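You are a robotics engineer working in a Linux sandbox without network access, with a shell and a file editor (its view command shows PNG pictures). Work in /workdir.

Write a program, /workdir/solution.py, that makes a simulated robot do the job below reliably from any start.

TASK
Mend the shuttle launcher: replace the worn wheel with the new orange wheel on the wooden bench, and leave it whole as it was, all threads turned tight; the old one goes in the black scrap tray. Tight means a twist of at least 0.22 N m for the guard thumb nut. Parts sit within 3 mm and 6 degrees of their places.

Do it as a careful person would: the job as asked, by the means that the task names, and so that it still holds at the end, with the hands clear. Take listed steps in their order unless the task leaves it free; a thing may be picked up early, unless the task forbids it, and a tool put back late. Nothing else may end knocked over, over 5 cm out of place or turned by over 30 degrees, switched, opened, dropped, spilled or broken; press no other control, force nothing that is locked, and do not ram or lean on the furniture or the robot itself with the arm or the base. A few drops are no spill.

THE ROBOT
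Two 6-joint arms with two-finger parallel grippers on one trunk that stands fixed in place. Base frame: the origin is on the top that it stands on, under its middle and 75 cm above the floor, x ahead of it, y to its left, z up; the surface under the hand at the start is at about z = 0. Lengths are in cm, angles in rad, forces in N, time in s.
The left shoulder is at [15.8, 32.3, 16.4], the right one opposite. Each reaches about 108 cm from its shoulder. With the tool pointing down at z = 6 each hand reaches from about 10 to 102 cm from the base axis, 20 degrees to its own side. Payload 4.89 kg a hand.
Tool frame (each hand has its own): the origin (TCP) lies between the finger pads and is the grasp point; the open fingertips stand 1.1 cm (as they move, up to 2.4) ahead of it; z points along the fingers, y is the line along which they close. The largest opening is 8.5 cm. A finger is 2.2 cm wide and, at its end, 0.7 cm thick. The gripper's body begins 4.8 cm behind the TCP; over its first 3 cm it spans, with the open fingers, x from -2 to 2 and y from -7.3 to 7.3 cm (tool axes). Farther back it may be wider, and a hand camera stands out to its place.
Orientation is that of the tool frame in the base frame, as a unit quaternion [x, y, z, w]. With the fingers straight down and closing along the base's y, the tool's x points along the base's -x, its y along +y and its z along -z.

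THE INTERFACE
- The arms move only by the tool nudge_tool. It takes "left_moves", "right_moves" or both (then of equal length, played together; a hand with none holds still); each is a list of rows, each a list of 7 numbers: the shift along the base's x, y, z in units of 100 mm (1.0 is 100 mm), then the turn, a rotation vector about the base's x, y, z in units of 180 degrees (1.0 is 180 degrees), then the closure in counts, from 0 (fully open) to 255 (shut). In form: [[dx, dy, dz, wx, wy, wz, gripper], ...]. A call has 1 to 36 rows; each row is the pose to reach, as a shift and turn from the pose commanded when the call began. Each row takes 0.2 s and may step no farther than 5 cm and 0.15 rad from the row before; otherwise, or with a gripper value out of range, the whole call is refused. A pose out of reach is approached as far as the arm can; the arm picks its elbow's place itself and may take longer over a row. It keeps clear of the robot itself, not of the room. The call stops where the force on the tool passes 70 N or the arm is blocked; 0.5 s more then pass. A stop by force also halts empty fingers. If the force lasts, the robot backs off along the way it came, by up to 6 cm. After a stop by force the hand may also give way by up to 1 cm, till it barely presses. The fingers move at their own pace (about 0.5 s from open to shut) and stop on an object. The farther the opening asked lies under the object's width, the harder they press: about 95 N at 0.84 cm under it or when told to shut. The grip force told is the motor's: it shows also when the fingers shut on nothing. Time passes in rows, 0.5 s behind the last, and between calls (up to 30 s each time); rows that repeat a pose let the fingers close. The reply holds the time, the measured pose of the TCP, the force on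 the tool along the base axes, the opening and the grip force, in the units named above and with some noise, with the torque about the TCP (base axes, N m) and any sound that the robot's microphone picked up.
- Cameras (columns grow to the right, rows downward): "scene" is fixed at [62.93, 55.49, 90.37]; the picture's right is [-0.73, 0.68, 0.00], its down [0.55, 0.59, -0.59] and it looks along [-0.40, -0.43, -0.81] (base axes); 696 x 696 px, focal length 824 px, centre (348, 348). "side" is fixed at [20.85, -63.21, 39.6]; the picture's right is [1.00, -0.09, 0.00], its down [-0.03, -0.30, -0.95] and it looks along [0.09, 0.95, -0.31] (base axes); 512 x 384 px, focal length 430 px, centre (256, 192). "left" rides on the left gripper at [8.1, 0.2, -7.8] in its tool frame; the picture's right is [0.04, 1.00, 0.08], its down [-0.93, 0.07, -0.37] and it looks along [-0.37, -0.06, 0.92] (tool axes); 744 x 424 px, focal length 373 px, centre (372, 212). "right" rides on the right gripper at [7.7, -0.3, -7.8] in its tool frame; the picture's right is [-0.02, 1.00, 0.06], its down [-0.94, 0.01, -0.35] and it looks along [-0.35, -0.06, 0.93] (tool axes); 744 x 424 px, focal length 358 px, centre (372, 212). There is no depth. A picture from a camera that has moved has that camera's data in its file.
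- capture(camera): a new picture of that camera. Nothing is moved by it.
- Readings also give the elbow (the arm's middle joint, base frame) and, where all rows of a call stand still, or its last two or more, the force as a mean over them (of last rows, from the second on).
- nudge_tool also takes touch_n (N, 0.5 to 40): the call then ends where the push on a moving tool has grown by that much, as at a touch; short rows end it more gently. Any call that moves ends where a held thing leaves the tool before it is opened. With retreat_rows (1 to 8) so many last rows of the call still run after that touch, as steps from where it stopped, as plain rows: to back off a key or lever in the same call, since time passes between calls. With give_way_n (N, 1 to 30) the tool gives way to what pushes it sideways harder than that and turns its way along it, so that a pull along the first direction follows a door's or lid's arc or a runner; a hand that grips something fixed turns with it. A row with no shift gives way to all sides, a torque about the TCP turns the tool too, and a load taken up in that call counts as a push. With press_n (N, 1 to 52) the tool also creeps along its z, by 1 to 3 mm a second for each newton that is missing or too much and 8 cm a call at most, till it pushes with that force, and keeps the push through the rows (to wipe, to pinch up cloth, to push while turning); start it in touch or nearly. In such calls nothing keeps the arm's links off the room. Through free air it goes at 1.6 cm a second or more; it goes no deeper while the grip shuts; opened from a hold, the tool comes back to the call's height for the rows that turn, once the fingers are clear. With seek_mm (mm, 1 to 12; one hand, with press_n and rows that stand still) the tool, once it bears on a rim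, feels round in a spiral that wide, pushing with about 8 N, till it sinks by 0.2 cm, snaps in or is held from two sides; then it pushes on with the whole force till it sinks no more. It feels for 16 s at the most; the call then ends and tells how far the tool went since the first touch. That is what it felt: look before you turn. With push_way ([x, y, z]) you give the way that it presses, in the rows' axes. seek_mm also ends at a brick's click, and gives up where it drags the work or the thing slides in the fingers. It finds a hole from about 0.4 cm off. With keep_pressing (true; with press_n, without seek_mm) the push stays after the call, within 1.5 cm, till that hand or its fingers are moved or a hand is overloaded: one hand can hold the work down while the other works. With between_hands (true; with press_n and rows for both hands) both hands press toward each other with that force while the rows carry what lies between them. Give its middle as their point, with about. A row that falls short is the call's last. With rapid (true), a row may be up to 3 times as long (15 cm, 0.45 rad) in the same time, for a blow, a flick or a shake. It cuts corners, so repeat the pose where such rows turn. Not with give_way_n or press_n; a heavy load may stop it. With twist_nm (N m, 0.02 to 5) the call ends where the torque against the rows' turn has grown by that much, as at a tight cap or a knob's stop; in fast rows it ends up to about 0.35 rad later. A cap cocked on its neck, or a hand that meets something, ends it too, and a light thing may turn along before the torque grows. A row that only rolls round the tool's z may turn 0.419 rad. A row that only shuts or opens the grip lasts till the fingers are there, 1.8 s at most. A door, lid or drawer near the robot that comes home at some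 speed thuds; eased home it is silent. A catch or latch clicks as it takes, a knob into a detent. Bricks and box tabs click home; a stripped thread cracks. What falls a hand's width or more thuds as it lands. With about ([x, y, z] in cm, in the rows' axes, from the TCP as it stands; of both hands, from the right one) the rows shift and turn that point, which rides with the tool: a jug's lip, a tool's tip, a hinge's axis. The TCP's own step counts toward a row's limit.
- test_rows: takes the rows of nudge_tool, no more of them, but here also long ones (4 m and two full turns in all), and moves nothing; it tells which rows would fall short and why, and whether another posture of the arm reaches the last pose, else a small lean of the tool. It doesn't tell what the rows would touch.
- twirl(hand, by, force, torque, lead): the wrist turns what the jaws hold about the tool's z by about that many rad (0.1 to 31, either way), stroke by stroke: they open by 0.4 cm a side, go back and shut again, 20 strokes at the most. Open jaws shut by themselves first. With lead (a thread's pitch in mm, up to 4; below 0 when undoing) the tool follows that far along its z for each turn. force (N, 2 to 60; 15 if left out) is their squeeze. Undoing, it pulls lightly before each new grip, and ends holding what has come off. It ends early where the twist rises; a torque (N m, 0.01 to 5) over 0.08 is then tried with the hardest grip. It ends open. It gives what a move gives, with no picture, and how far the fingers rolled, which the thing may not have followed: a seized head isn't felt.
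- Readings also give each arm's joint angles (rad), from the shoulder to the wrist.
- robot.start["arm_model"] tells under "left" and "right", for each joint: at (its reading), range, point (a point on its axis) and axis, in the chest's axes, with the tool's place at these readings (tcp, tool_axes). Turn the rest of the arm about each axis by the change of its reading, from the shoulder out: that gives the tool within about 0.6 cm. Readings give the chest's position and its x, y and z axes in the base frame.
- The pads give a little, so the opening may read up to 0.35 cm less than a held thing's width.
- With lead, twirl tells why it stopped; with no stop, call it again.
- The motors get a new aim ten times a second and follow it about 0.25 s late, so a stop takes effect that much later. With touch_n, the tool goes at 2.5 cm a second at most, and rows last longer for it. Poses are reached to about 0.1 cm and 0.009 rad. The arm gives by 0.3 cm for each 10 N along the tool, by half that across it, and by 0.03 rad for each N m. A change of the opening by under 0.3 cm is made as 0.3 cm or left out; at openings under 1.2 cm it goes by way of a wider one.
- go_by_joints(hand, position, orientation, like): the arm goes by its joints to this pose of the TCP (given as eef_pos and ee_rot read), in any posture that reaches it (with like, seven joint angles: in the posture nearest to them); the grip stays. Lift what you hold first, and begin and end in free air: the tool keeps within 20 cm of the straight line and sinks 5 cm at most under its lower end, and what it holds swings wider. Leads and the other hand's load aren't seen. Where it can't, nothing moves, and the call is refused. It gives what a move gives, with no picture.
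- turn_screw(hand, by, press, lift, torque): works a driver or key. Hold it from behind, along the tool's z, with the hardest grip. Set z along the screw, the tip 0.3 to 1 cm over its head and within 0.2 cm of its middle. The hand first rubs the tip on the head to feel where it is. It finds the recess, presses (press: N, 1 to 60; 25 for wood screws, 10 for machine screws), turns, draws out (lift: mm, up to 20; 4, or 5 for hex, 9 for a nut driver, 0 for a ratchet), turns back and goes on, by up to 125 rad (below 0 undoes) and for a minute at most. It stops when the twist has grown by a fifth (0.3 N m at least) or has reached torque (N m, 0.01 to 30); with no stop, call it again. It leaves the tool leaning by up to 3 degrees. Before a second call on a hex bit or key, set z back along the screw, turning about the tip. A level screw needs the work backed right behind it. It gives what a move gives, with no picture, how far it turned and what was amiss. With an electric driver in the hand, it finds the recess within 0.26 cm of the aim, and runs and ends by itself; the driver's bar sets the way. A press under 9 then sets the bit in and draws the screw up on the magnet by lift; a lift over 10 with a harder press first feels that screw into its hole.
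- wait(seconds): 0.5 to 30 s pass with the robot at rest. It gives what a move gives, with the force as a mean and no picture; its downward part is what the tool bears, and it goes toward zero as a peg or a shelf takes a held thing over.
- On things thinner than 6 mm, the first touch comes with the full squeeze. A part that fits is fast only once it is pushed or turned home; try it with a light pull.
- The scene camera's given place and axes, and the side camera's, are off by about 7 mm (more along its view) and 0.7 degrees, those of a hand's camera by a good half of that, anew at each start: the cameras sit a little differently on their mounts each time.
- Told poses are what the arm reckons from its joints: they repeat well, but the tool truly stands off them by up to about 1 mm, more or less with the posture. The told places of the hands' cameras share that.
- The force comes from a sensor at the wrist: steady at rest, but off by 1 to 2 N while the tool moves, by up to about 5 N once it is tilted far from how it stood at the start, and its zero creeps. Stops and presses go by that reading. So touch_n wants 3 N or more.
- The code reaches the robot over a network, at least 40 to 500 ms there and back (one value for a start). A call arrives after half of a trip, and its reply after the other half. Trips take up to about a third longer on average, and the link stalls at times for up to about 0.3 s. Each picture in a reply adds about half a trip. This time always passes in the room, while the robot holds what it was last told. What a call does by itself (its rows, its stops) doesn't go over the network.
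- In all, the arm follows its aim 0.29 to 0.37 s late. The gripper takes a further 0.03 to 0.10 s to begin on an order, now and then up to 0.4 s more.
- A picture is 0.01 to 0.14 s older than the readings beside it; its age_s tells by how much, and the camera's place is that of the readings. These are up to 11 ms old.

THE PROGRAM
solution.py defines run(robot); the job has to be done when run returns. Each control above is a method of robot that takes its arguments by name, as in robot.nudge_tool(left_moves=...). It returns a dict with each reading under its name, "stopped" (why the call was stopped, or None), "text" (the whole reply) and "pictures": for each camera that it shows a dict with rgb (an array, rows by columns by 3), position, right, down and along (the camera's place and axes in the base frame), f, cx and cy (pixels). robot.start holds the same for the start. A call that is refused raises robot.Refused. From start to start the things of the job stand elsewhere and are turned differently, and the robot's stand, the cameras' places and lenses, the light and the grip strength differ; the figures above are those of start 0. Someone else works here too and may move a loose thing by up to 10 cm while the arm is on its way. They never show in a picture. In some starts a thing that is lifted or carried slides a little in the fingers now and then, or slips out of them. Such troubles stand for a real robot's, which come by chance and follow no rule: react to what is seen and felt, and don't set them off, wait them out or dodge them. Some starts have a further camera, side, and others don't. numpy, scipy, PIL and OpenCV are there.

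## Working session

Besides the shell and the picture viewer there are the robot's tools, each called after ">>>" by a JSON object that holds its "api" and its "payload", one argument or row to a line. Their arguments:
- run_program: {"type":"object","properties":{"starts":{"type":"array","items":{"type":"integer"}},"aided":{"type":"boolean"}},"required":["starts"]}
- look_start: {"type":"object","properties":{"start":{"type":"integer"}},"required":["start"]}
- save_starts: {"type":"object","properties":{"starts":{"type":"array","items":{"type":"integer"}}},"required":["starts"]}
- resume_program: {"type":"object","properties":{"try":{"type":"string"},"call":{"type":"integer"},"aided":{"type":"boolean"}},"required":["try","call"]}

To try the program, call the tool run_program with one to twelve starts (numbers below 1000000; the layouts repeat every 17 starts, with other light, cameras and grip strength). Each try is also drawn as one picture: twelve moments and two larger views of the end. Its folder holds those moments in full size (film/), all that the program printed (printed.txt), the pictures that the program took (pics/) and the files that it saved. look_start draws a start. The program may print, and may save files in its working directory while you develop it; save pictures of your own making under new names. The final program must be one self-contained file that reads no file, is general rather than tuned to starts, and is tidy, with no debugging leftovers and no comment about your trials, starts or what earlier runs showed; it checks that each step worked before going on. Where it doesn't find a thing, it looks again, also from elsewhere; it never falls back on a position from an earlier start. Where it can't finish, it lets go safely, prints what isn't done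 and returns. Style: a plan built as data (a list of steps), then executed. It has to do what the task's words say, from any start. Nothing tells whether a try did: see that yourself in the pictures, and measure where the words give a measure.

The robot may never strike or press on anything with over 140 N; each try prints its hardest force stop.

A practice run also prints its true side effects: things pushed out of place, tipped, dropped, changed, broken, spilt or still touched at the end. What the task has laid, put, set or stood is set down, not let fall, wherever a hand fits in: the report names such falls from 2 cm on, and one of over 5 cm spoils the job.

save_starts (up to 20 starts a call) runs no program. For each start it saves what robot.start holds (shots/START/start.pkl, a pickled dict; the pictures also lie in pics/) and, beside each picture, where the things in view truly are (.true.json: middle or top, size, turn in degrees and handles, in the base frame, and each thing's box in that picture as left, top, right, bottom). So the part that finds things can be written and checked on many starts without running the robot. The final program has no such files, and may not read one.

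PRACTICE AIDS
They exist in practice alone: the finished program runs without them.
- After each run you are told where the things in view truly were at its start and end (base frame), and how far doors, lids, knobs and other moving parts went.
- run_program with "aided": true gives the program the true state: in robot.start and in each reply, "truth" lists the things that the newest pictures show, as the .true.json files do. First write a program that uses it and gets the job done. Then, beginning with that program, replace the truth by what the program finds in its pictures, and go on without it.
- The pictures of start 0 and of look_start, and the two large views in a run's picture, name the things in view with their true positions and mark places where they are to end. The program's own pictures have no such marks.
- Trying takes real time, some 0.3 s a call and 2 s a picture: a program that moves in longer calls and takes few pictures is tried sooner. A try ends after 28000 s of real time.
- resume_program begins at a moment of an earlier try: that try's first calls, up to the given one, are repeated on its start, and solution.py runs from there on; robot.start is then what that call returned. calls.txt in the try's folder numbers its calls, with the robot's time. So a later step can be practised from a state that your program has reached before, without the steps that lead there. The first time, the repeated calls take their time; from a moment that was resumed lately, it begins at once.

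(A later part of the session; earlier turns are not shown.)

>>> {"api": "run_program", "payload": {
  "starts": [1,3,4,5,7,8,9,11,12,13,14,15],
  "aided": true
}}

```text
start 1: the program ran to its end; ended at 733 s after 316 calls; force stops 0; side effects: none; picture: runs/019_start1/film.png
truly, at the start (base frame, cm): wheel guard middle [25.7, 43.5, 10.6], turned -89.0 degrees; orange wheel middle [20.6, 22.9, 1.2], turned -36.0 degrees; wheel flange middle [25.6, 49.1, 6.5], turned -89.0 degrees; orange wheel middle [25.8, 37.9, 4.3], turned -89.0 degrees; wheel flange middle [25.8, 37.9, 6.5], turned -89.0 degrees; spindle cap middle [25.6, 49.1, 7.8], turned -89.0 degrees; guard thumb nut middle [25.5, 56.9, 10.7], turned -89.0 degrees; spindle cap middle [25.8, 37.9, 7.8], turned -89.0 degrees; guard thumb nut middle [26.0, 30.1, 10.7], turned -89.0 degrees; worn wheel middle [25.6, 49.1, 4.3], turned -89.0 degrees; black scrap tray top [24.2, 70.0, -0.3], turned -90.0 degrees; hand wheel middle [42.6, 1.0, 0.8], turned 129.0 degrees; thread spool middle [28.0, 8.9, 2.2], turned 96.0 degrees; spool cap middle [31.3, -0.9, 0.2], turned 53.0 degrees; bronze ring middle [35.1, -5.7, -0.2], turned 110.0 degrees; leaflet middle [56.2, 32.6, 12.9], turned -74.0 degrees
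truly, at the end (base frame, cm): wheel guard middle [39.5, 24.0, 0.8], turned -89.0 degrees; orange wheel middle [25.6, 49.0, 4.3], turned -63.0 degrees; wheel flange middle [25.7, 49.1, 6.5], turned 26.0 degrees; orange wheel middle [25.8, 37.9, 4.3], turned -89.0 degrees; wheel flange middle [25.8, 37.9, 6.5], turned -89.0 degrees; spindle cap middle [11.8, 32.6, 0.2], turned -33.0 degrees; guard thumb nut middle [39.6, 63.0, 0.1], turned 177.0 degrees; spindle cap middle [25.8, 37.9, 7.8], turned -89.0 degrees; guard thumb nut middle [30.5, 18.1, 0.1], turned -18.0 degrees; worn wheel middle [24.8, 70.1, 1.5], turned -109.0 degrees; black scrap tray top [24.2, 70.0, -0.3], turned -90.0 degrees; thread spool middle [28.0, 8.9, 2.2], turned 96.0 degrees; spool cap middle [31.3, -0.9, 0.2], turned 53.0 degrees; spool seat middle [25.2, -4.8, -0.1], turned 64.0 degrees; scrap tray middle [24.2, 70.0, 0.7], turned -90.0 degrees; leaflet middle [56.2, 32.6, 12.9], turned -74.0 degrees
fit new wheel: the new wheel slipped out of the fingers
fit cap: the cap slipped out of the fingers
fit cap: the fingers did not close on the cap
fit cap: the right hand fell short (out of reach)
fit cap: the right hand fell short (out of reach)
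fit cap: the right hand fell short (out of reach)
Not done: fit cap, press home cap, fit guard, screw on right nut, screw on left nut, stand clear

start 3: the program ran to its end; ended at 988 s after 369 calls; force stops 0; side effects: none; picture: runs/019_start3/film.png
truly, at the start (base frame, cm): wheel guard middle [27.3, 39.9, 11.1], turned -90.0 degrees; orange wheel middle [39.8, 6.5, 1.7], turned -17.0 degrees; wheel flange middle [27.3, 45.5, 7.1], turned -90.0 degrees; orange wheel middle [27.2, 34.3, 4.9], turned -90.0 degrees; wheel flange middle [27.2, 34.3, 7.1], turned -90.0 degrees; spindle cap middle [27.3, 45.5, 8.3], turned -90.0 degrees; guard thumb nut middle [27.4, 53.2, 11.3], turned -90.0 degrees; spindle cap middle [27.2, 34.3, 8.3], turned -90.0 degrees; guard thumb nut middle [27.2, 26.5, 11.3], turned -90.0 degrees; worn wheel middle [27.3, 45.5, 4.9], turned -90.0 degrees; black scrap tray top [25.2, 67.2, 0.3], turned -75.0 degrees; thread spool middle [27.8, 0.9, 2.5], turned 113.0 degrees; spool cap middle [34.4, 0.3, 0.7], turned 90.0 degrees; hand wheel middle [44.8, -5.0, 1.5], turned 76.0 degrees; bronze ring middle [32.6, -7.5, 0.4], turned 97.0 degrees; cork chuck middle [41.9, -12.5, 1.3], turned 85.0 degrees
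truly, at the end (base frame, cm): wheel guard middle [27.3, 39.9, 11.1], turned 90.0 degrees; orange wheel middle [27.3, 45.5, 4.9], turned -17.0 degrees; wheel flange middle [27.3, 45.4, 7.1], turned -91.0 degrees; orange wheel middle [27.2, 34.3, 4.9], turned -90.0 degrees; wheel flange middle [27.2, 34.3, 7.1], turned -90.0 degrees; spindle cap middle [27.3, 45.5, 8.3], turned -92.0 degrees; guard thumb nut middle [27.4, 53.2, 11.3], turned 14.0 degrees; spindle cap middle [27.2, 34.3, 8.3], turned -90.0 degrees; guard thumb nut middle [27.2, 26.5, 11.3], turned 55.0 degrees; worn wheel middle [25.1, 67.2, 2.1], turned -81.0 degrees; black scrap tray top [25.2, 67.2, 0.3], turned -75.0 degrees; bronze ring middle [32.6, -7.5, 0.4], turned 97.0 degrees; cork chuck middle [41.9, -12.5, 1.3], turned 85.0 degrees; thread spool middle [27.8, 0.9, 2.5], turned 113.0 degrees; spool seat middle [21.0, -11.9, 0.5], turned 91.0 degrees; spool cap middle [34.4, 0.3, 0.7], turned 90.0 degrees
fit guard: the fingers did not close on the guard
The launcher is mended.

start 4: the program ran to its end; ended at 1265 s after 480 calls; force stops 0; side effects: none; picture: runs/019_start4/film.png
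truly, at the start (base frame, cm): wheel guard middle [29.7, 46.0, 12.0], turned -93.0 degrees; orange wheel middle [30.0, 19.8, 1.8], turned 123.0 degrees; wheel flange middle [29.9, 52.1, 7.6], turned -93.0 degrees; orange wheel middle [29.4, 40.0, 5.3], turned -93.0 degrees; wheel flange middle [29.4, 40.0, 7.6], turned -93.0 degrees; spindle cap middle [29.9, 52.1, 9.0], turned -93.0 degrees; guard thumb nut middle [30.3, 60.5, 12.2], turned -93.0 degrees; spindle cap middle [29.4, 40.0, 9.0], turned -93.0 degrees; guard thumb nut middle [29.0, 31.6, 12.2], turned -93.0 degrees; worn wheel middle [29.9, 52.1, 5.3], turned -93.0 degrees; black scrap tray top [31.4, 71.7, 0.3], turned -84.0 degrees; thread spool middle [29.1, 5.2, 2.7], turned 98.0 degrees; spool cap middle [34.2, 7.8, 0.6], turned 98.0 degrees; hand wheel middle [42.9, 4.0, 1.5], turned 122.0 degrees; bronze ring middle [34.3, -3.2, 0.3], turned 105.0 degrees; cork chuck middle [43.5, -8.5, 1.2], turned 144.0 degrees
truly, at the end (base frame, cm): wheel guard middle [29.6, 46.0, 12.0], turned -93.0 degrees; orange wheel middle [29.9, 52.1, 5.3], turned 93.0 degrees; wheel flange middle [30.0, 52.1, 7.6], turned -92.0 degrees; orange wheel middle [29.4, 40.0, 5.3], turned -93.0 degrees; wheel flange middle [29.4, 40.0, 7.6], turned -93.0 degrees; spindle cap middle [29.9, 52.1, 9.0], turned -93.0 degrees; guard thumb nut middle [30.3, 60.5, 12.2], turned 16.0 degrees; spindle cap middle [29.4, 40.0, 9.0], turned -93.0 degrees; guard thumb nut middle [29.0, 31.6, 12.2], turned -150.0 degrees; worn wheel middle [31.4, 71.7, 2.2], turned -143.0 degrees; black scrap tray top [31.4, 71.7, 0.3], turned -84.0 degrees; cork chuck middle [43.5, -8.5, 1.2], turned 144.0 degrees; bronze ring middle [34.3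, -3.2, 0.3], turned 105.0 degrees; spool seat middle [24.0, -2.9, 0.4], turned 78.0 degrees; thread spool middle [29.1, 5.2, 2.7], turned 98.0 degrees; hand wheel middle [42.9, 4.0, 1.5], turned 122.0 degrees
The launcher is mended.

start 5: the program ran to its end; ended at 248 s after 92 calls; force stops 0; side effects: none; picture: runs/019_start5/film.png
truly, at the start (base frame, cm): wheel guard middle [23.8, 38.2, 10.8], turned -93.0 degrees; orange wheel middle [9.2, 17.2, 1.6], turned 147.0 degrees; wheel flange middle [24.1, 43.7, 6.8], turned -93.0 degrees; orange wheel middle [23.5, 32.7, 4.7], turned -93.0 degrees; wheel flange middle [23.5, 32.7, 6.8], turned -93.0 degrees; guard thumb nut middle [24.5, 51.3, 11.0], turned -93.0 degrees; guard thumb nut middle [23.1, 25.1, 11.0], turned -93.0 degrees; worn wheel middle [24.1, 43.7, 4.7], turned -93.0 degrees; black scrap tray top [23.6, 65.1, 0.2], turned -75.0 degrees; scrap tray middle [23.6, 65.1, 1.2], turned -75.0 degrees; hand wheel middle [37.5, -2.0, 1.4], turned 65.0 degrees; thread spool middle [24.1, 5.3, 2.4], turned 32.0 degrees; spool cap middle [29.6, 0.8, 0.6], turned 110.0 degrees; leaflet middle [49.4, 32.6, 12.2], turned -83.0 degrees; bronze ring middle [27.3, -12.7, 0.2], turned 126.0 degrees; cork chuck middle [40.1, -20.4, 1.2], turned 39.0 degrees
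truly, at the end (base frame, cm): wheel guard middle [23.8, 38.2, 10.8], turned -93.0 degrees; orange wheel middle [9.2, 17.2, 1.6], turned 147.0 degrees; wheel flange middle [24.1, 43.7, 6.8], turned -93.0 degrees; orange wheel middle [23.5, 32.7, 4.7], turned -93.0 degrees; wheel flange middle [23.5, 32.7, 6.8], turned -93.0 degrees; guard thumb nut middle [24.5, 51.3, 11.0], turned -94.0 degrees; guard thumb nut middle [23.1, 15.1, 0.6], turned -35.0 degrees; worn wheel middle [24.1, 43.7, 4.7], turned -93.0 degrees; black scrap tray top [23.6, 65.1, 0.2], turned -75.0 degrees; scrap tray middle [23.6, 65.1, 1.2], turned -75.0 degrees; leaflet middle [49.4, 32.6, 12.2], turned -83.0 degrees
unscrew left nut: the right hand fell short (out of reach)
unscrew left nut: the right hand fell short (out of reach)
unscrew left nut: the right hand fell short (out of reach)
unscrew left nut: the right hand fell short (out of reach)
unscrew left nut: the right hand fell short (out of reach)
Not done: unscrew left nut, take off guard, take off cap, take off flange, scrap worn wheel, fit new wheel, fit flange, fit cap, press home cap, fit guard, screw on right nut, screw on left nut, stand clear

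start 7: the program ran to its end; ended at 780 s after 315 calls; force stops 0; side effects: none; picture: runs/019_start7/film.png
truly, at the start (base frame, cm): wheel guard middle [29.2, 40.8, 11.1], turned -93.0 degrees; orange wheel middle [29.4, 46.4, 4.8], turned -93.0 degrees; wheel flange middle [29.4, 46.4, 7.0], turned -93.0 degrees; orange wheel middle [28.8, 13.2, 1.6], turned 85.0 degrees; wheel flange middle [28.9, 35.2, 7.0], turned -93.0 degrees; guard thumb nut middle [29.8, 54.2, 11.2], turned -93.0 degrees; guard thumb nut middle [28.5, 27.4, 11.2], turned -93.0 degrees; worn wheel middle [28.9, 35.2, 4.8], turned -93.0 degrees; black scrap tray top [29.9, 66.4, 0.2], turned -77.0 degrees; thread spool middle [27.3, 0.9, 2.7], turned 101.0 degrees; spool cap middle [32.3, 4.9, 0.5], turned 45.0 degrees; hand wheel middle [43.3, -0.1, 1.4], turned 41.0 degrees; bronze ring middle [33.3, -9.2, 0.2], turned 78.0 degrees; spool seat middle [26.8, -6.3, 0.3], turned 77.0 degrees; cork chuck middle [44.7, -13.9, 1.1], turned 52.0 degrees; scrap tray middle [29.9, 66.4, 1.1], turned -77.0 degrees
truly, at the end (base frame, cm): wheel guard middle [29.2, 40.8, 11.0], turned -93.0 degrees; orange wheel middle [29.4, 46.4, 4.8], turned -93.0 degrees; wheel flange middle [29.4, 46.4, 7.0], turned -93.0 degrees; orange wheel middle [28.9, 35.2, 4.8], turned 85.0 degrees; wheel flange middle [28.9, 35.2, 7.0], turned -62.0 degrees; guard thumb nut middle [29.8, 54.2, 11.2], turned -23.0 degrees; guard thumb nut middle [28.5, 27.4, 11.2], turned 162.0 degrees; worn wheel middle [29.9, 66.4, 2.0], turned -143.0 degrees; black scrap tray top [29.9, 66.4, 0.2], turned -77.0 degrees; bronze ring middle [33.3, -9.2, 0.2], turned 78.0 degrees; thread spool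 middle [27.3, 0.9, 2.7], turned 101.0 degrees; spool seat middle [26.8, -6.3, 0.3], turned 77.0 degrees; cork chuck middle [44.7, -13.9, 1.1], turned 52.0 degrees; hand wheel middle [43.3, -0.1, 1.4], turned 41.0 degrees; spool cap middle [32.3, 4.9, 0.5], turned 45.0 degrees; leaflet middle [62.1, -28.9, 13.0], turned -93.0 degrees
The launcher is mended.

start 8: the program ran to its end; ended at 181 s after 85 calls; force stops 0; side effects: none; picture: runs/019_start8/film.png
truly, at the start (base frame, cm): wheel guard middle [25.9, 30.9, 11.5], turned -93.0 degrees; orange wheel middle [6.0, 20.5, 1.7], turned -131.0 degrees; wheel flange middle [26.2, 36.6, 7.3], turned -93.0 degrees; orange wheel middle [25.7, 25.1, 5.0], turned -93.0 degrees; wheel flange middle [25.7, 25.1, 7.3], turned -93.0 degrees; spindle cap middle [26.2, 36.6, 8.6], turned -93.0 degrees; guard thumb nut middle [26.7, 44.7, 11.6], turned -93.0 degrees; spindle cap middle [25.7, 25.1, 8.6], turned -93.0 degrees; guard thumb nut middle [25.2, 17.1, 11.6], turned -93.0 degrees; worn wheel middle [26.2, 36.6, 5.0], turned -93.0 degrees; black scrap tray top [25.0, 58.3, 0.3], turned -105.0 degrees; thread spool middle [28.1, -4.8, 2.8], turned 96.0 degrees; spool cap middle [34.8, -5.5, 0.7], turned 138.0 degrees; hand wheel middle [41.5, -11.9, 1.3], turned 35.0 degrees; bronze ring middle [30.0, -13.1, 0.3], turned 121.0 degrees; leaflet middle [59.8, 31.9, 12.2], turned -95.0 degrees
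truly, at the end (base frame, cm): wheel guard middle [25.9, 30.9, 11.5], turned -93.0 degrees; orange wheel middle [6.0, 20.5, 1.7], turned -131.0 degrees; wheel flange middle [26.2, 36.6, 7.3], turned -93.0 degrees; orange wheel middle [25.7, 25.1, 5.0], turned -93.0 degrees; wheel flange middle [25.7, 25.1, 7.3], turned -93.0 degrees; spindle cap middle [26.2, 36.6, 8.6], turned -93.0 degrees; guard thumb nut middle [26.7, 44.7, 11.6], turned -93.0 degrees; spindle cap middle [25.7, 25.1, 8.6], turned -93.0 degrees; guard thumb nut middle [20.0, 7.5, 0.7], turned 7.0 degrees; worn wheel middle [26.2, 36.6, 5.0], turned -93.0 degrees; black scrap tray top [25.0, 58.3, 0.3], turned -105.0 degrees; scrap tray middle [25.0, 58.3, 1.3], turned -105.0 degrees; leaflet middle [59.8, 31.9, 12.2], turned -95.0 degrees
unscrew left nut: the right hand fell short (out of reach)
unscrew left nut: the right hand fell short (out of reach)
unscrew left nut: the right hand fell short (out of reach)
unscrew left nut: the right hand fell short (out of reach)
unscrew left nut: the right hand fell short (out of reach)
recover: the right hand fell short (out of reach)
Not done: unscrew left nut, take off guard, take off cap, take off flange, scrap worn wheel, fit new wheel, fit flange, fit cap, press home cap, fit guard, screw on right nut, screw on left nut, stand clear

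start 9: the program ran to its end; ended at 241 s after 104 calls; force stops 0; side effects: none; picture: runs/019_start9/film.png
truly, at the start (base frame, cm): wheel guard middle [23.4, 40.4, 10.9], turned -85.0 degrees; orange wheel middle [22.9, 46.1, 4.5], turned -85.0 degrees; wheel flange middle [22.9, 46.1, 6.8], turned -85.0 degrees; orange wheel middle [3.3, 19.2, 1.3], turned -11.0 degrees; wheel flange middle [23.9, 34.7, 6.8], turned -85.0 degrees; guard thumb nut middle [22.2, 54.0, 11.1], turned -85.0 degrees; guard thumb nut middle [24.6, 26.8, 11.1], turned -85.0 degrees; worn wheel middle [23.9, 34.7, 4.5], turned -85.0 degrees; black scrap tray top [22.5, 67.6, -0.2], turned -73.0 degrees; leaflet middle [54.5, 39.5, 12.9], turned -98.0 degrees; thread spool middle [27.8, 6.7, 2.4], turned 137.0 degrees; hand wheel middle [43.3, 1.9, 1.0], turned 144.0 degrees; bronze ring middle [32.1, -3.2, -0.2], turned 137.0 degrees; spool cap middle [33.2, 8.5, 0.2], turned 103.0 degrees; spool seat middle [26.4, -5.3, -0.1], turned 71.0 degrees; cork chuck middle [40.8, -17.3, 0.8], turned 71.0 degrees
truly, at the end (base frame, cm): wheel guard middle [23.4, 40.4, 10.9], turned -85.0 degrees; orange wheel middle [22.9, 46.1, 4.5], turned -85.0 degrees; wheel flange middle [22.9, 46.1, 6.8], turned -85.0 degrees; orange wheel middle [3.3, 19.2, 1.3], turned -11.0 degrees; guard thumb nut middle [22.2, 54.0, 11.1], turned -86.0 degrees; guard thumb nut middle [24.5, 16.5, 0.2], turned -33.0 degrees; worn wheel middle [23.9, 34.7, 4.5], turned -85.0 degrees; black scrap tray top [22.5, 67.6, -0.2], turned -73.0 degrees; scrap tray middle [22.5, 67.6, 0.8], turned -73.0 degrees; leaflet middle [54.5, 39.5, 12.9], turned -98.0 degrees
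unscrew left nut: the right hand fell short (out of reach)
unscrew left nut: the right hand fell short (out of reach)
unscrew left nut: the right hand fell short (out of reach)
unscrew left nut: the right hand fell short (out of reach)
unscrew left nut: the right hand fell short (out of reach)
Not done: unscrew left nut, take off guard, take off cap, take off flange, scrap worn wheel, fit new wheel, fit flange, fit cap, press home cap, fit guard, screw on right nut, screw on left nut, stand clear

start 11: the program ran to its end; ended at 230 s after 96 calls; force stops 0; side effects: none; picture: runs/019_start11/film.png
truly, at the start (base frame, cm): wheel guard middle [23.3, 38.8, 10.8], turned -92.0 degrees; orange wheel middle [23.6, 44.6, 4.3], turned -92.0 degrees; wheel flange middle [23.6, 44.6, 6.5], turned -92.0 degrees; orange wheel middle [21.5, 11.6, 0.9], turned -68.0 degrees; wheel flange middle [23.1, 32.9, 6.5], turned -92.0 degrees; guard thumb nut middle [23.9, 52.8, 11.0], turned -92.0 degrees; guard thumb nut middle [22.7, 24.8, 11.0], turned -92.0 degrees; worn wheel middle [23.1, 32.9, 4.3], turned -92.0 degrees; black scrap tray top [22.8, 64.9, -0.6], turned -89.0 degrees; leaflet middle [47.9, 34.3, 11.6], turned -110.0 degrees; spool cap middle [30.7, 0.8, -0.2], turned 63.0 degrees; hand wheel middle [38.5, -8.1, 0.6], turned 126.0 degrees; thread spool middle [21.0, 1.8, 1.9], turned 87.0 degrees; bronze ring middle [27.1, -7.4, -0.5], turned 91.0 degrees; scrap tray middle [22.8, 64.9, 0.4], turned -89.0 degrees
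truly, at the end (base frame, cm): wheel guard middle [23.3, 38.8, 10.8], turned -92.0 degrees; orange wheel middle [23.6, 44.6, 4.3], turned -92.0 degrees; wheel flange middle [23.6, 44.6, 6.5], turned -92.0 degrees; orange wheel middle [21.5, 11.6, 0.9], turned -68.0 degrees; guard thumb nut middle [23.9, 52.8, 11.0], turned -93.0 degrees; guard thumb nut middle [9.5, 18.1, -0.1], turned -47.0 degrees; worn wheel middle [23.1, 32.9, 4.3], turned -92.0 degrees; black scrap tray top [22.8, 64.9, -0.6], turned -89.0 degrees; scrap tray middle [22.8, 64.9, 0.4], turned -89.0 degrees; leaflet middle [47.9, 34.3, 11.6], turned -110.0 degrees
unscrew left nut: the right hand fell short (out of reach)
unscrew left nut: the right hand fell short (out of reach)
unscrew left nut: the right hand fell short (out of reach)
unscrew left nut: the right hand fell short (out of reach)
unscrew left nut: the right hand fell short (out of reach)
Not done: unscrew left nut, take off guard, take off cap, take off flange, scrap worn wheel, fit new wheel, fit flange, fit cap, press home cap, fit guard, screw on right nut, screw on left nut, stand clear

start 12: the program ran to its end; ended at 762 s after 282 calls; force stops 0; side effects: none; picture: runs/019_start12/film.png
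truly, at the start (base frame, cm): wheel guard middle [23.4, 12.4, 11.4], turned -86.0 degrees; orange wheel middle [24.8, -12.3, 1.6], turned -133.0 degrees; wheel flange middle [23.0, 18.2, 7.2], turned -86.0 degrees; orange wheel middle [23.8, 6.6, 4.9], turned -86.0 degrees; wheel flange middle [23.8, 6.6, 7.2], turned -86.0 degrees; spindle cap middle [23.0, 18.2, 8.5], turned -86.0 degrees; guard thumb nut middle [22.4, 26.2, 11.5], turned -86.0 degrees; spindle cap middle [23.8, 6.6, 8.5], turned -86.0 degrees; guard thumb nut middle [24.4, -1.4, 11.5], turned -86.0 degrees; worn wheel middle [23.0, 18.2, 4.9], turned -86.0 degrees; black scrap tray top [23.6, 39.3, 0.2], turned -95.0 degrees; leaflet middle [46.0, 16.0, 12.3], turned -96.0 degrees; scrap tray middle [23.6, 39.3, 1.2], turned -95.0 degrees; spool cap middle [33.9, -20.8, 0.5], turned 145.0 degrees; thread spool middle [26.8, -23.2, 2.5], turned 54.0 degrees
truly, at the end (base frame, cm): wheel guard middle [23.4, 12.4, 11.4], turned -86.0 degrees; orange wheel middle [23.0, 18.2, 4.9], turned -143.0 degrees; wheel flange middle [23.0, 18.2, 7.2], turned -56.0 degrees; orange wheel middle [23.8, 6.6, 4.9], turned -86.0 degrees; wheel flange middle [23.8, 6.6, 7.2], turned -86.0 degrees; spindle cap middle [23.0, 18.2, 8.5], turned 125.0 degrees; guard thumb nut middle [22.4, 26.2, 11.5], turned -23.0 degrees; spindle cap middle [23.8, 6.6, 8.5], turned -86.0 degrees; guard thumb nut middle [24.4, -1.4, 11.5], turned -110.0 degrees; worn wheel middle [24.1, 39.4, 2.0], turned -86.0 degrees; black scrap tray top [23.6, 39.3, 0.2], turned -95.0 degrees; thread spool middle [26.8, -23.2, 2.5], turned 54.0 degrees; spool cap middle [33.9, -20.8, 0.5], turned 145.0 degrees; bronze ring middle [32.6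, -30.1, 0.1], turned 121.0 degrees; hand wheel middle [46.0, -31.2, 1.3], turned 49.0 degrees
The launcher is mended.

start 13: the program ran to its end; ended at 581 s after 234 calls; force stops 0; side effects: pressed on launcher with the arm or base; picture: runs/019_start13/film.png
truly, at the start (base frame, cm): wheel guard middle [24.3, 33.9, 10.2], turned -86.0 degrees; orange wheel middle [19.8, 9.6, 1.3], turned 115.0 degrees; wheel flange middle [24.0, 39.2, 6.4], turned -86.0 degrees; orange wheel middle [24.7, 28.5, 4.3], turned -86.0 degrees; wheel flange middle [24.7, 28.5, 6.4], turned -86.0 degrees; guard thumb nut middle [23.5, 46.5, 10.3], turned -86.0 degrees; guard thumb nut middle [25.2, 21.2, 10.3], turned -86.0 degrees; worn wheel middle [24.0, 39.2, 4.3], turned -86.0 degrees; black scrap tray top [24.8, 58.4, 0.0], turned -98.0 degrees; leaflet middle [52.2, 26.8, 12.7], turned -99.0 degrees; spool cap middle [36.8, -6.4, 0.3], turned 136.0 degrees; hand wheel middle [43.2, -11.8, 1.1], turned 82.0 degrees; cork chuck middle [45.7, -19.6, 0.8], turned 106.0 degrees; scrap tray middle [24.8, 58.4, 0.9], turned -98.0 degrees; leaflet middle [61.0, -27.0, 12.7], turned -99.0 degrees
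truly, at the end (base frame, cm): wheel guard middle [36.5, 36.1, 0.9], turned -86.0 degrees; orange wheel middle [19.8, 9.6, 1.3], turned 115.0 degrees; wheel flange middle [12.4, 16.6, 0.0], turned -146.0 degrees; orange wheel middle [24.7, 28.5, 4.3], turned -86.0 degrees; wheel flange middle [24.7, 28.5, 6.4], turned -86.0 degrees; spindle cap middle [0.5, 24.1, 0.4], turned 14.0 degrees; guard thumb nut middle [9.5, 24.0, 0.3], turned 129.0 degrees; spindle cap middle [24.7, 28.5, 7.6], turned -86.0 degrees; guard thumb nut middle [32.0, 12.0, 0.3], turned -29.0 degrees; worn wheel middle [24.0, 39.2, 4.3], turned -86.0 degrees; black scrap tray top [24.8, 58.4, 0.0], turned -98.0 degrees; scrap tray middle [24.8, 58.4, 0.9], turned -98.0 degrees; thread spool middle [29.2, -6.7, 2.4], turned 123.0 degrees; spool seat middle [28.0, -13.7, 0.1], turned 64.0 degrees; bronze ring middle [35.2, -16.3, 0.0], turned 136.0 degrees; spool cap middle [36.8, -6.4, 0.3], turned 136.0 degrees
scrap worn wheel: the left hand fell short (stopped in row 8 (left hand): the arm was blocked; the commanded pose is now the measured one)
scrap worn wheel: the left hand fell short (stopped in row 2 (left hand): the arm was blocked (upper arm on something outside); the commanded pose is now the measured one)
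scrap worn wheel: the left hand fell short (stopped in row 2 (left hand): the arm was blocked; the commanded pose is now the measured one)
scrap worn wheel: the left hand fell short (stopped in row 2 (left hand): the arm was blocked; the commanded pose is now the measured one)
scrap worn wheel: the left hand fell short (stopped in row 2 (left hand): the arm was blocked (upper arm on something outside); the commanded pose is now the measured one)
Not done: scrap worn wheel, fit new wheel, fit flange, fit cap, press home cap, fit guard, screw on right nut, screw on left nut, stand clear

start 14: the program ran to its end; ended at 170 s after 76 calls; force stops 0; side effects: none; picture: runs/019_start14/film.png
truly, at the start (base frame, cm): wheel guard middle [22.3, 41.2, 10.0], turned -84.0 degrees; orange wheel middle [21.7, 46.4, 4.1], turned -84.0 degrees; wheel flange middle [21.7, 46.4, 6.2], turned -84.0 degrees; orange wheel middle [14.7, 15.0, 1.2], turned -13.0 degrees; wheel flange middle [22.8, 36.0, 6.2], turned -84.0 degrees; spindle cap middle [21.7, 46.4, 7.4], turned -84.0 degrees; guard thumb nut middle [21.0, 53.6, 10.1], turned -84.0 degrees; guard thumb nut middle [23.5, 28.7, 10.1], turned -84.0 degrees; worn wheel middle [22.8, 36.0, 4.1], turned -84.0 degrees; black scrap tray top [17.8, 68.5, -0.1], turned -89.0 degrees; leaflet middle [47.0, 34.7, 13.0], turned -72.0 degrees; hand wheel middle [44.6, -2.1, 1.1], turned 55.0 degrees; spool cap middle [34.4, 5.1, 0.2], turned 72.0 degrees; thread spool middle [27.4, 0.9, 2.1], turned 81.0 degrees; bronze ring middle [32.4, -6.6, -0.1], turned 99.0 degrees; scrap tray middle [17.8, 68.5, 0.8], turned -89.0 degrees
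truly, at the end (base frame, cm): wheel guard middle [22.3, 41.2, 10.0], turned -84.0 degrees; orange wheel middle [21.7, 46.4, 4.1], turned -84.0 degrees; wheel flange middle [21.7, 46.4, 6.2], turned -84.0 degrees; orange wheel middle [14.7, 15.0, 1.2], turned -13.0 degrees; wheel flange middle [22.8, 36.0, 6.2], turned -84.0 degrees; spindle cap middle [21.7, 46.4, 7.4], turned -84.0 degrees; guard thumb nut middle [21.0, 53.6, 10.1], turned -85.0 degrees; guard thumb nut middle [9.5, 25.5, 0.2], turned -32.0 degrees; worn wheel middle [22.8, 36.0, 4.1], turned -84.0 degrees; black scrap tray top [17.8, 68.5, -0.1], turned -89.0 degrees; leaflet middle [47.0, 34.7, 13.0], turned -72.0 degrees; scrap tray middle [17.8, 68.5, 0.8], turned -89.0 degrees
unscrew left nut: the right hand fell short (out of reach)
unscrew left nut: the right hand fell short (out of reach)
unscrew left nut: the right hand fell short (out of reach)
unscrew left nut: the right hand fell short (out of reach)
unscrew left nut: the right hand fell short (out of reach)
Not done: unscrew left nut, take off guard, take off cap, take off flange, scrap worn wheel, fit new wheel, fit flange, fit cap, press home cap, fit guard, screw on right nut, screw on left nut, stand clear

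start 15: the program ran to its end; ended at 862 s after 339 calls; force stops 0; side effects: none; picture: runs/019_start15/film.png
truly, at the start (base frame, cm): wheel guard middle [29.8, 32.0, 11.1], turned -94.0 degrees; orange wheel middle [30.2, 37.8, 4.6], turned -94.0 degrees; wheel flange middle [30.2, 37.8, 6.9], turned -94.0 degrees; orange wheel middle [22.8, 8.1, 1.3], turned -152.0 degrees; wheel flange middle [29.4, 26.2, 6.9], turned -94.0 degrees; spindle cap middle [30.2, 37.8, 8.2], turned -94.0 degrees; guard thumb nut middle [30.7, 45.9, 11.3], turned -94.0 degrees; spindle cap middle [29.4, 26.2, 8.2], turned -94.0 degrees; guard thumb nut middle [28.9, 18.1, 11.3], turned -94.0 degrees; worn wheel middle [29.4, 26.2, 4.6], turned -94.0 degrees; black scrap tray top [28.7, 58.5, -0.1], turned -110.0 degrees; leaflet middle [52.1, 24.7, 12.5], turned -107.0 degrees; spool cap middle [38.3, -4.6, 0.3], turned 135.0 degrees; thread spool middle [28.2, -4.5, 2.3], turned 97.0 degrees; hand wheel middle [38.7, -17.4, 1.0], turned 94.0 degrees
truly, at the end (base frame, cm): wheel guard middle [29.9, 32.0, 11.1], turned -94.0 degrees; orange wheel middle [30.2, 37.8, 4.6], turned -94.0 degrees; wheel flange middle [30.2, 37.8, 6.9], turned -94.0 degrees; orange wheel middle [29.4, 26.2, 4.6], turned -173.0 degrees; wheel flange middle [29.4, 26.2, 6.9], turned -104.0 degrees; spindle cap middle [30.2, 37.8, 8.2], turned -94.0 degrees; guard thumb nut middle [30.7, 45.9, 11.3], turned 56.0 degrees; spindle cap middle [29.4, 26.2, 8.2], turned -144.0 degrees; guard thumb nut middle [28.9, 18.1, 11.3], turned -58.0 degrees; worn wheel middle [28.5, 57.8, 1.7], turned -103.0 degrees; black scrap tray top [28.8, 58.5, -0.1], turned -110.0 degrees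; thread spool middle [28.2, -4.5, 2.3], turned 97.0 degrees; bronze ring middle [31.7, -11.0, -0.1], turned 115.0 degrees; hand wheel middle [38.7, -17.4, 1.0], turned 94.0 degrees; spool seat middle [23.0, -18.2, 0.0], turned 74.0 degrees; spool cap middle [38.3, -4.6, 0.3], turned 135.0 degrees
The launcher is mended.
```

```bash
cd /workdir; for s in 5 8 9 11 14; do echo "## $s"; grep -m1 -B2 "out of reach" runs/019_start$s/log.txt | cut -c1-330; done; echo; grep -m1 -B3 -A3 "blocked" runs/019_start13/log.txt | cut -c1-230; echo; grep -B7 -A6 "did not close" runs/019_start3/log.txt | cut -c1-200
```

```text
## 5
68 t=184 R feel_down<reach_round<unscrew n=9 touch_n=4 p=24.51,51.33,10.52 a=97.3,-35.0 F=-3.0,1.2,-0.7 Tz=-0.22 w=4.52/0  
69 t=186 R grip<unscrew n=1  p=24.53,51.33,10.55 a=97.3,-35.0 F=-5.8,-1.8,0.6 Tz=-0.11 w=2.84/87  
70 t=189 R roll_to<stroke<unscrew n=8  p=24.54,51.31,10.62 a=59.1,-34.9 F=-2.4,1.3,-3.3 Tz=-0.23 w=3.92/0  right hand out of reach, approached as far as the arm can: row 7 (row 7: the arm would meet the robot's body; short by 0.0 cm and 0.07 rad)
## 8
64 t=145 R feel_down<reach_round<unscrew n=9 touch_n=4 p=26.64,44.60,11.10 a=74.8,-10.2 F=0.2,0.2,0.8 Tz=0.01 w=4.67/0  
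65 t=147 R grip<unscrew n=1  p=26.65,44.60,11.13 a=74.8,-10.2 F=-3.6,0.6,1.6 Tz=0.08 w=2.99/84  
66 t=150 R roll_to<stroke<unscrew n=12  p=26.67,44.69,11.05 a=8.4,-10.2 F=0.4,-0.2,0.4 Tz=-0.03 w=4.05/0  right hand out of reach, approached as far as the arm can: row 10 (row 10: the arm would meet the robot's body; short by 0.0 cm and 0.087 rad)
## 9
64 t=147 R feel_down<reach_round<unscrew n=9 touch_n=4 p=22.12,54.04,10.49 a=102.3,-35.3 F=0.6,-1.2,1.4 Tz=0.08 w=4.66/0  
65 t=148 R grip<unscrew n=1  p=22.09,54.03,10.52 a=102.5,-35.2 F=-0.3,-4.1,3.7 Tz=0.21 w=3.0/67  
66 t=151 R roll_to<stroke<unscrew n=7  p=22.13,54.07,10.53 a=78.2,-34.9 F=0.7,-0.3,0.0 Tz=0.1 w=4.03/0  right hand out of reach, approached as far as the arm can: row 6 (row 6: the arm would meet the robot's body; short by 0.1 cm and 0.14 rad)
## 11
72 t=175 R feel_down<reach_round<unscrew n=9 touch_n=4 p=23.91,52.77,10.54 a=97.8,-34.7 F=1.2,-1.7,2.6 Tz=0.13 w=4.76/0  
73 t=177 R grip<unscrew n=1  p=23.95,52.77,10.57 a=97.8,-34.7 F=-1.3,-3.9,4.0 Tz=0.14 w=3.03/35  
74 t=178 R roll_to<stroke<unscrew n=7  p=24.01,52.77,10.55 a=67.2,-35.1 F=-0.1,-1.0,0.1 Tz=0.07 w=4.15/0  right hand out of reach, approached as far as the arm can: row 6 (row 6: the arm would meet the robot's body; short by 0.1 cm and 0.122 rad)
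## 14
68 t=158 R feel_down<reach_round<unscrew n=9 touch_n=4 p=21.05,53.64,9.72 a=105.1,-35.2 F=-0.3,0.3,-1.1 Tz=-0.03 w=4.4/0  
69 t=159 R grip<unscrew n=1  p=21.01,53.63,9.74 a=105.1,-35.1 F=-0.8,-0.3,-0.7 Tz=0.03 w=2.73/34  
70 t=161 R roll_to<stroke<unscrew n=6  p=21.02,53.62,9.70 a=80.8,-35.1 F=0.4,0.1,-1.3 Tz=0.02 w=3.83/0  right hand out of reach, approached as far as the arm can: row 5 (row 5: the arm would meet the robot's body; short by 0.1 cm and 0.105 rad)

228 t=558 L travel<bring_in<locate n=13  p=36.51,44.70,28.04 a=135.1,24.8 F=0.7,-0.7,-0.5 Tz=-0.02 w=8.51/0  
229 capture left capture<bring_in<locate<scrap
   mount -0.24300,0.43881,0.77349,0.00903,0.00459,-0.00318 cast 0.029,0.064
230 t=563 L travel<look_at<check_place n=8  p=25.04,60.31,16.29 a=106.8,30.1 F=0.1,-1.3,0.6 Tz=0.01 w=8.51/0  the left upper arm leant on something, up to 68 N | hardest press of base, trunk or arm so far: 68 N | stops so far: 1 |
!!! scrap worn wheel: the left hand fell short (stopped in row 8 (left hand): the arm was blocked; the commanded pose is now the measured one)
231 t=565 L travel<look_at<check_place n=2  p=24.83,60.49,16.14 a=106.2,29.9 F=-0.5,-1.7,0.1 Tz=0.04 w=8.51/0  the left upper arm leant on something, up to 88 N | hardest press of base, trunk or arm so far: 88 N | stops so far: 2 
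!!! scrap worn wheel: the left hand fell short (stopped in row 2 (left hand): the arm was blocked (upper arm on something outside); the commanded pose is now the measured one)

256 capture right capture<look_at<check_place<_cp2
   fit yellow 40.99,34.86,-0.12 yaw 89.87 share 1.00 over -0.01
   SEEN guard 40.99,34.86,-0.12 shift -0.01,0.36 [guard off 0.01,-0.16,0.04 yaw 90.0 tilt 0]
257 t=643 R travel<reach_round<pick_up n=5  p=40.99,34.84,16.31 a=-90.1,-0.0 F=-0.9,0.1,0.8 Tz=-0.01 w=3.16/0  
258 t=646 R go_straight<reach_round<pick_up n=7  p=40.95,34.85,3.14 a=-90.1,0.1 F=-0.1,-0.4,0.0 Tz=0.0 w=3.16/0  
259 t=649 R feel_down<reach_round<pick_up n=12 touch_n=4 p=40.97,34.84,0.94 a=-90.1,0.1 F=-0.6,-0.1,0.4 Tz=0.0 w=3.16/0  
260 t=650 R grip<pick_up<fit n=1  p=40.97,34.84,0.94 a=-90.1,0.1 F=-0.5,-0.1,0.7 Tz=0.01 w=0.0/64  
!!! fit guard: the fingers did not close on the guard
261 t=651 R release<recover n=1  p=40.96,34.84,0.93 a=-90.1,0.4 F=-0.6,-0.0,0.5 Tz=0.0 w=1.4/0  
262 t=654 R rise<recover n=8  p=40.95,34.88,16.31 a=-90.1,0.4 F=-0.4,0.3,0.8 Tz=-0.02 w=1.4/0  
263 t=656 R travel<look_at<check_place n=4  p=41.00,29.53,25.26 a=-90.1,14.9 F=-0.8,0.2,-0.2 Tz=-0.02 w=8.53/0  
264 capture right capture<look_at<check_place<_cp2
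   NOT SEEN guard 40.99,34.86,-0.12 shift 0.00,0.00 [guard off 4.71,-2.46,0.04 yaw 89.0 tilt 0]
265 t=658 R travel<look_at<locate n=3  p=41.02,29.52,29.74 a=-90.1,14.9 F=-0.3,-0.3,0.1 Tz=-0.01 w=8.53/0  
```

```bash
cd /workdir && sed -n '/=== fit new wheel/,$p' runs/019_start1/log.txt | grep -v capture | awk '/=== fit flange/{s=1} /=== fit cap/{s=0} !s' | sed 's/ Tz=[^ ]*//' | cut -c1-260 | sed -n '5,20p;32,70p'
```

```text
   SEEN new wheel 20.58,22.91,-0.57 shift 0.09,-0.21 [new wheel off 0.02,-0.01,-0.02 yaw -36.0 tilt 0]
244 t=587 R travel<reach_round<pick_up n=3  p=20.54,22.89,15.91 a=-59.9,19.7 F=2.7,0.3,-0.2 w=5.24/0  
245 t=589 R go_straight<reach_round<pick_up n=6  p=20.54,22.88,3.56 a=-59.9,19.7 F=2.2,1.0,0.5 w=5.24/0  
246 t=592 R feel_down<reach_round<pick_up n=10 touch_n=4 p=20.57,22.92,1.68 a=-59.9,19.7 F=2.1,0.8,0.4 w=5.24/0  
247 t=594 R grip<pick_up<fit n=1  p=20.58,22.92,1.69 a=-59.9,19.7 F=2.3,1.1,0.4 w=3.55/45  
248 t=595 R rise<pick_up<fit n=8  p=20.57,22.87,9.56 a=-60.0,19.9 F=2.1,0.8,-0.3 w=0.0/37 [new wheel off -0.87,-0.87,-7.96 yaw -39.0 tilt 0] stopped in row 5: the held thing left the tool
!!! fit new wheel: the new wheel slipped out of the fingers
249 t=597 R release<recover n=1  p=20.58,22.89,9.54 a=-59.8,19.9 F=2.4,0.8,-0.7 w=1.39/0  
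250 t=598 R rise<recover n=4  p=20.56,22.82,16.00 a=-59.8,19.9 F=2.4,0.7,-0.8 w=1.39/0  
251 t=600 R travel<look_at<check_place n=3  p=21.76,20.77,15.98 a=-59.9,30.0 F=3.3,1.6,0.0 w=8.48/0  
   fit orange 19.67,21.98,-0.57 yaw -0.00 share 0.99 over -0.06
   SEEN new wheel 19.67,21.98,-0.57 shift -0.90,-0.90 [new wheel off 0.03,0.02,-0.02 yaw -39.0 tilt 0]
253 t=602 R travel<reach_round<pick_up n=3  p=19.70,21.97,15.98 a=-60.0,20.2 F=1.9,0.6,0.1 w=5.2/0  
254 t=604 R go_straight<reach_round<pick_up n=6  p=19.69,21.95,3.47 a=-59.8,20.3 F=2.4,1.0,-0.3 w=5.2/0  
255 t=607 R feel_down<reach_round<pick_up n=10 touch_n=4 p=19.69,21.96,1.59 a=-60.0,20.3 F=2.2,1.1,0.4 w=5.2/0  
256 t=609 R grip<pick_up<fit n=1  p=19.70,21.95,1.61 a=-60.0,20.1 F=2.2,1.1,0.4 w=3.52/45  
   SEEN cap 8.03,25.51,-0.57 shift 0.03,0.01 [cap off -0.03,0.09,-0.07 yaw -49.0 tilt 0]
280 t=662 R travel<reach_round<pick_up n=4  p=8.02,25.49,15.95 a=-39.8,19.8 F=2.1,0.8,-0.4 w=4.0/0  
281 t=664 R go_straight<reach_round<pick_up n=7  p=8.01,25.54,1.65 a=-40.0,19.7 F=2.7,0.4,0.4 w=4.0/0  
282 t=667 R feel_down<reach_round<pick_up n=10 touch_n=4 p=8.01,25.49,-0.32 a=-40.0,20.2 F=2.6,1.0,0.4 w=4.0/0  
283 t=668 R grip<pick_up<fit n=1  p=8.01,25.50,-0.28 a=-40.0,20.2 F=2.3,1.0,1.1 w=2.36/46  
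284 t=669 R rise<pick_up<fit n=9  p=8.03,25.46,7.71 a=-40.0,20.2 F=2.4,0.5,-0.1 w=0.0/37 [cap off -2.13,1.14,-8.06 yaw -33.0 tilt 0] stopped in row 5: the held thing left the tool
!!! fit cap: the cap slipped out of the fingers
285 t=670 R release<recover n=1  p=8.03,25.46,7.69 a=-40.0,20.2 F=2.4,0.6,-0.4 w=1.39/0  
286 t=672 R rise<recover n=5  p=8.04,25.44,15.97 a=-40.0,20.1 F=2.0,0.8,-0.5 w=1.39/0  
287 t=674 R travel<look_at<check_place n=3  p=9.75,23.69,15.99 a=-45.1,30.0 F=2.9,1.2,-0.2 w=8.48/0  
   fit red 5.90,26.62,-0.57 yaw -0.00 share 1.00 over -0.04
   SEEN cap 5.90,26.62,-0.57 shift -2.12,1.15 [cap off -0.00,-0.02,-0.07 yaw -33.0 tilt 0]
289 t=676 R travel<reach_round<pick_up n=3  p=5.86,26.58,15.96 a=-39.9,20.1 F=2.1,0.5,-0.2 w=3.96/0  
290 t=678 R go_straight<reach_round<pick_up n=7  p=5.87,26.63,1.60 a=-40.1,20.3 F=2.1,1.1,0.4 w=3.96/0  
291 t=681 R feel_down<reach_round<pick_up n=10 touch_n=4 p=5.91,26.68,-0.24 a=-40.1,20.3 F=2.3,0.3,0.1 w=3.96/0  
292 t=682 R grip<pick_up<fit n=1  p=5.92,26.67,-0.25 a=-40.1,20.3 F=2.2,0.5,0.2 w=0.0/37  
!!! fit cap: the fingers did not close on the cap
293 t=684 R release<recover n=1  p=5.92,26.67,-0.25 a=-40.1,20.3 F=2.0,0.6,0.2 w=1.39/0  
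294 t=686 R rise<recover n=9  p=5.96,26.63,15.94 a=-40.1,20.3 F=2.1,0.9,-0.2 w=1.39/0  
295 t=688 R travel<look_at<check_place n=3  p=7.65,24.90,15.98 a=-44.8,29.7 F=2.9,1.6,0.4 w=8.52/0  
   NOT SEEN cap 5.90,26.62,-0.57 shift 0.00,0.00 [cap off 5.90,5.98,-0.07 yaw -33.0 tilt 0]
297 t=691 R travel<look_at<locate n=5  p=7.63,24.85,28.15 a=-44.9,29.7 F=3.2,1.3,-0.4 w=8.52/0  
299 t=693 R travel<look_at<check_place n=5  p=13.02,30.51,15.91 a=-59.9,30.0 F=2.9,1.0,-0.2 w=8.52/0  
   fit red 11.86,32.61,-0.57 yaw 0.00 share 1.00 over -0.06
   SEEN cap 11.86,32.61,-0.57 shift 0.08,-0.01 [cap off -0.06,-0.01,-0.07 yaw -33.0 tilt 0]
301 t=700 R travel<reach_round<pick_up n=25  p=11.84,32.64,15.90 a=120.0,-14.8 F=1.9,0.5,-0.2 w=4.0/0  
302 t=701 R go_straight<reach_round<pick_up n=7  p=11.83,32.62,7.11 a=119.9,-14.8 F=1.5,0.8,0.3 w=4.0/0  right hand out of reach, approached as far as the arm can: row 4 (row 4: the arm would meet the robot's body; short by 0.7 cm and 0.0 rad)
!!! fit cap: the right hand fell short (out of reach)
303 t=703 R release<recover n=1  p=11.83,32.62,7.13 a=119.9,-14.8 F=1.7,0.8,0.5 w=5.41/0  
304 t=705 R rise<recover n=5  p=11.85,32.56,15.92 a=119.9,-14.8 F=1.8,0.1,-0.5 w=5.41/0  
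305 t=709 R travel<look_at<check_place n=17  p=17.21,32.66,15.96 a=-0.2,15.1 F=0.9,0.2,-0.1 w=8.52/0  
   fit red 11.85,32.62,-0.57 yaw 0.00 share 1.00 over -0.05
   SEEN cap 11.85,32.62,-0.57 shift -0.01,0.01 [cap off -0.05,-0.02,-0.07 yaw -33.0 tilt 0]
307 t=715 R travel<reach_round<pick_up n=18  p=11.84,32.63,15.98 a=119.8,-15.0 F=2.1,0.6,-0.4 w=4.0/0  
308 t=716 R go_straight<reach_round<pick_up n=7  p=11.86,32.66,7.03 a=119.8,-15.0 F=1.8,1.0,0.4 w=4.0/0  right hand out of reach, approached as far as the arm can: row 4 (row 4: the arm would meet the robot's body; short by 0.6 cm and 0.0 rad)
!!! fit cap: the right hand fell short (out of reach)
309 t=717 R release<recover n=1  p=11.87,32.66,7.03 a=119.8,-15.0 F=1.8,0.8,0.0 w=5.41/0  
310 t=719 R rise<recover n=5  p=11.89,32.63,15.94 a=119.7,-15.0 F=1.9,0.6,-0.5 w=5.41/0  
311 t=724 R travel<look_at<check_place n=17  p=17.22,32.67,15.95 a=0.1,14.9 F=0.9,0.3,0.3 w=8.52/0  
```

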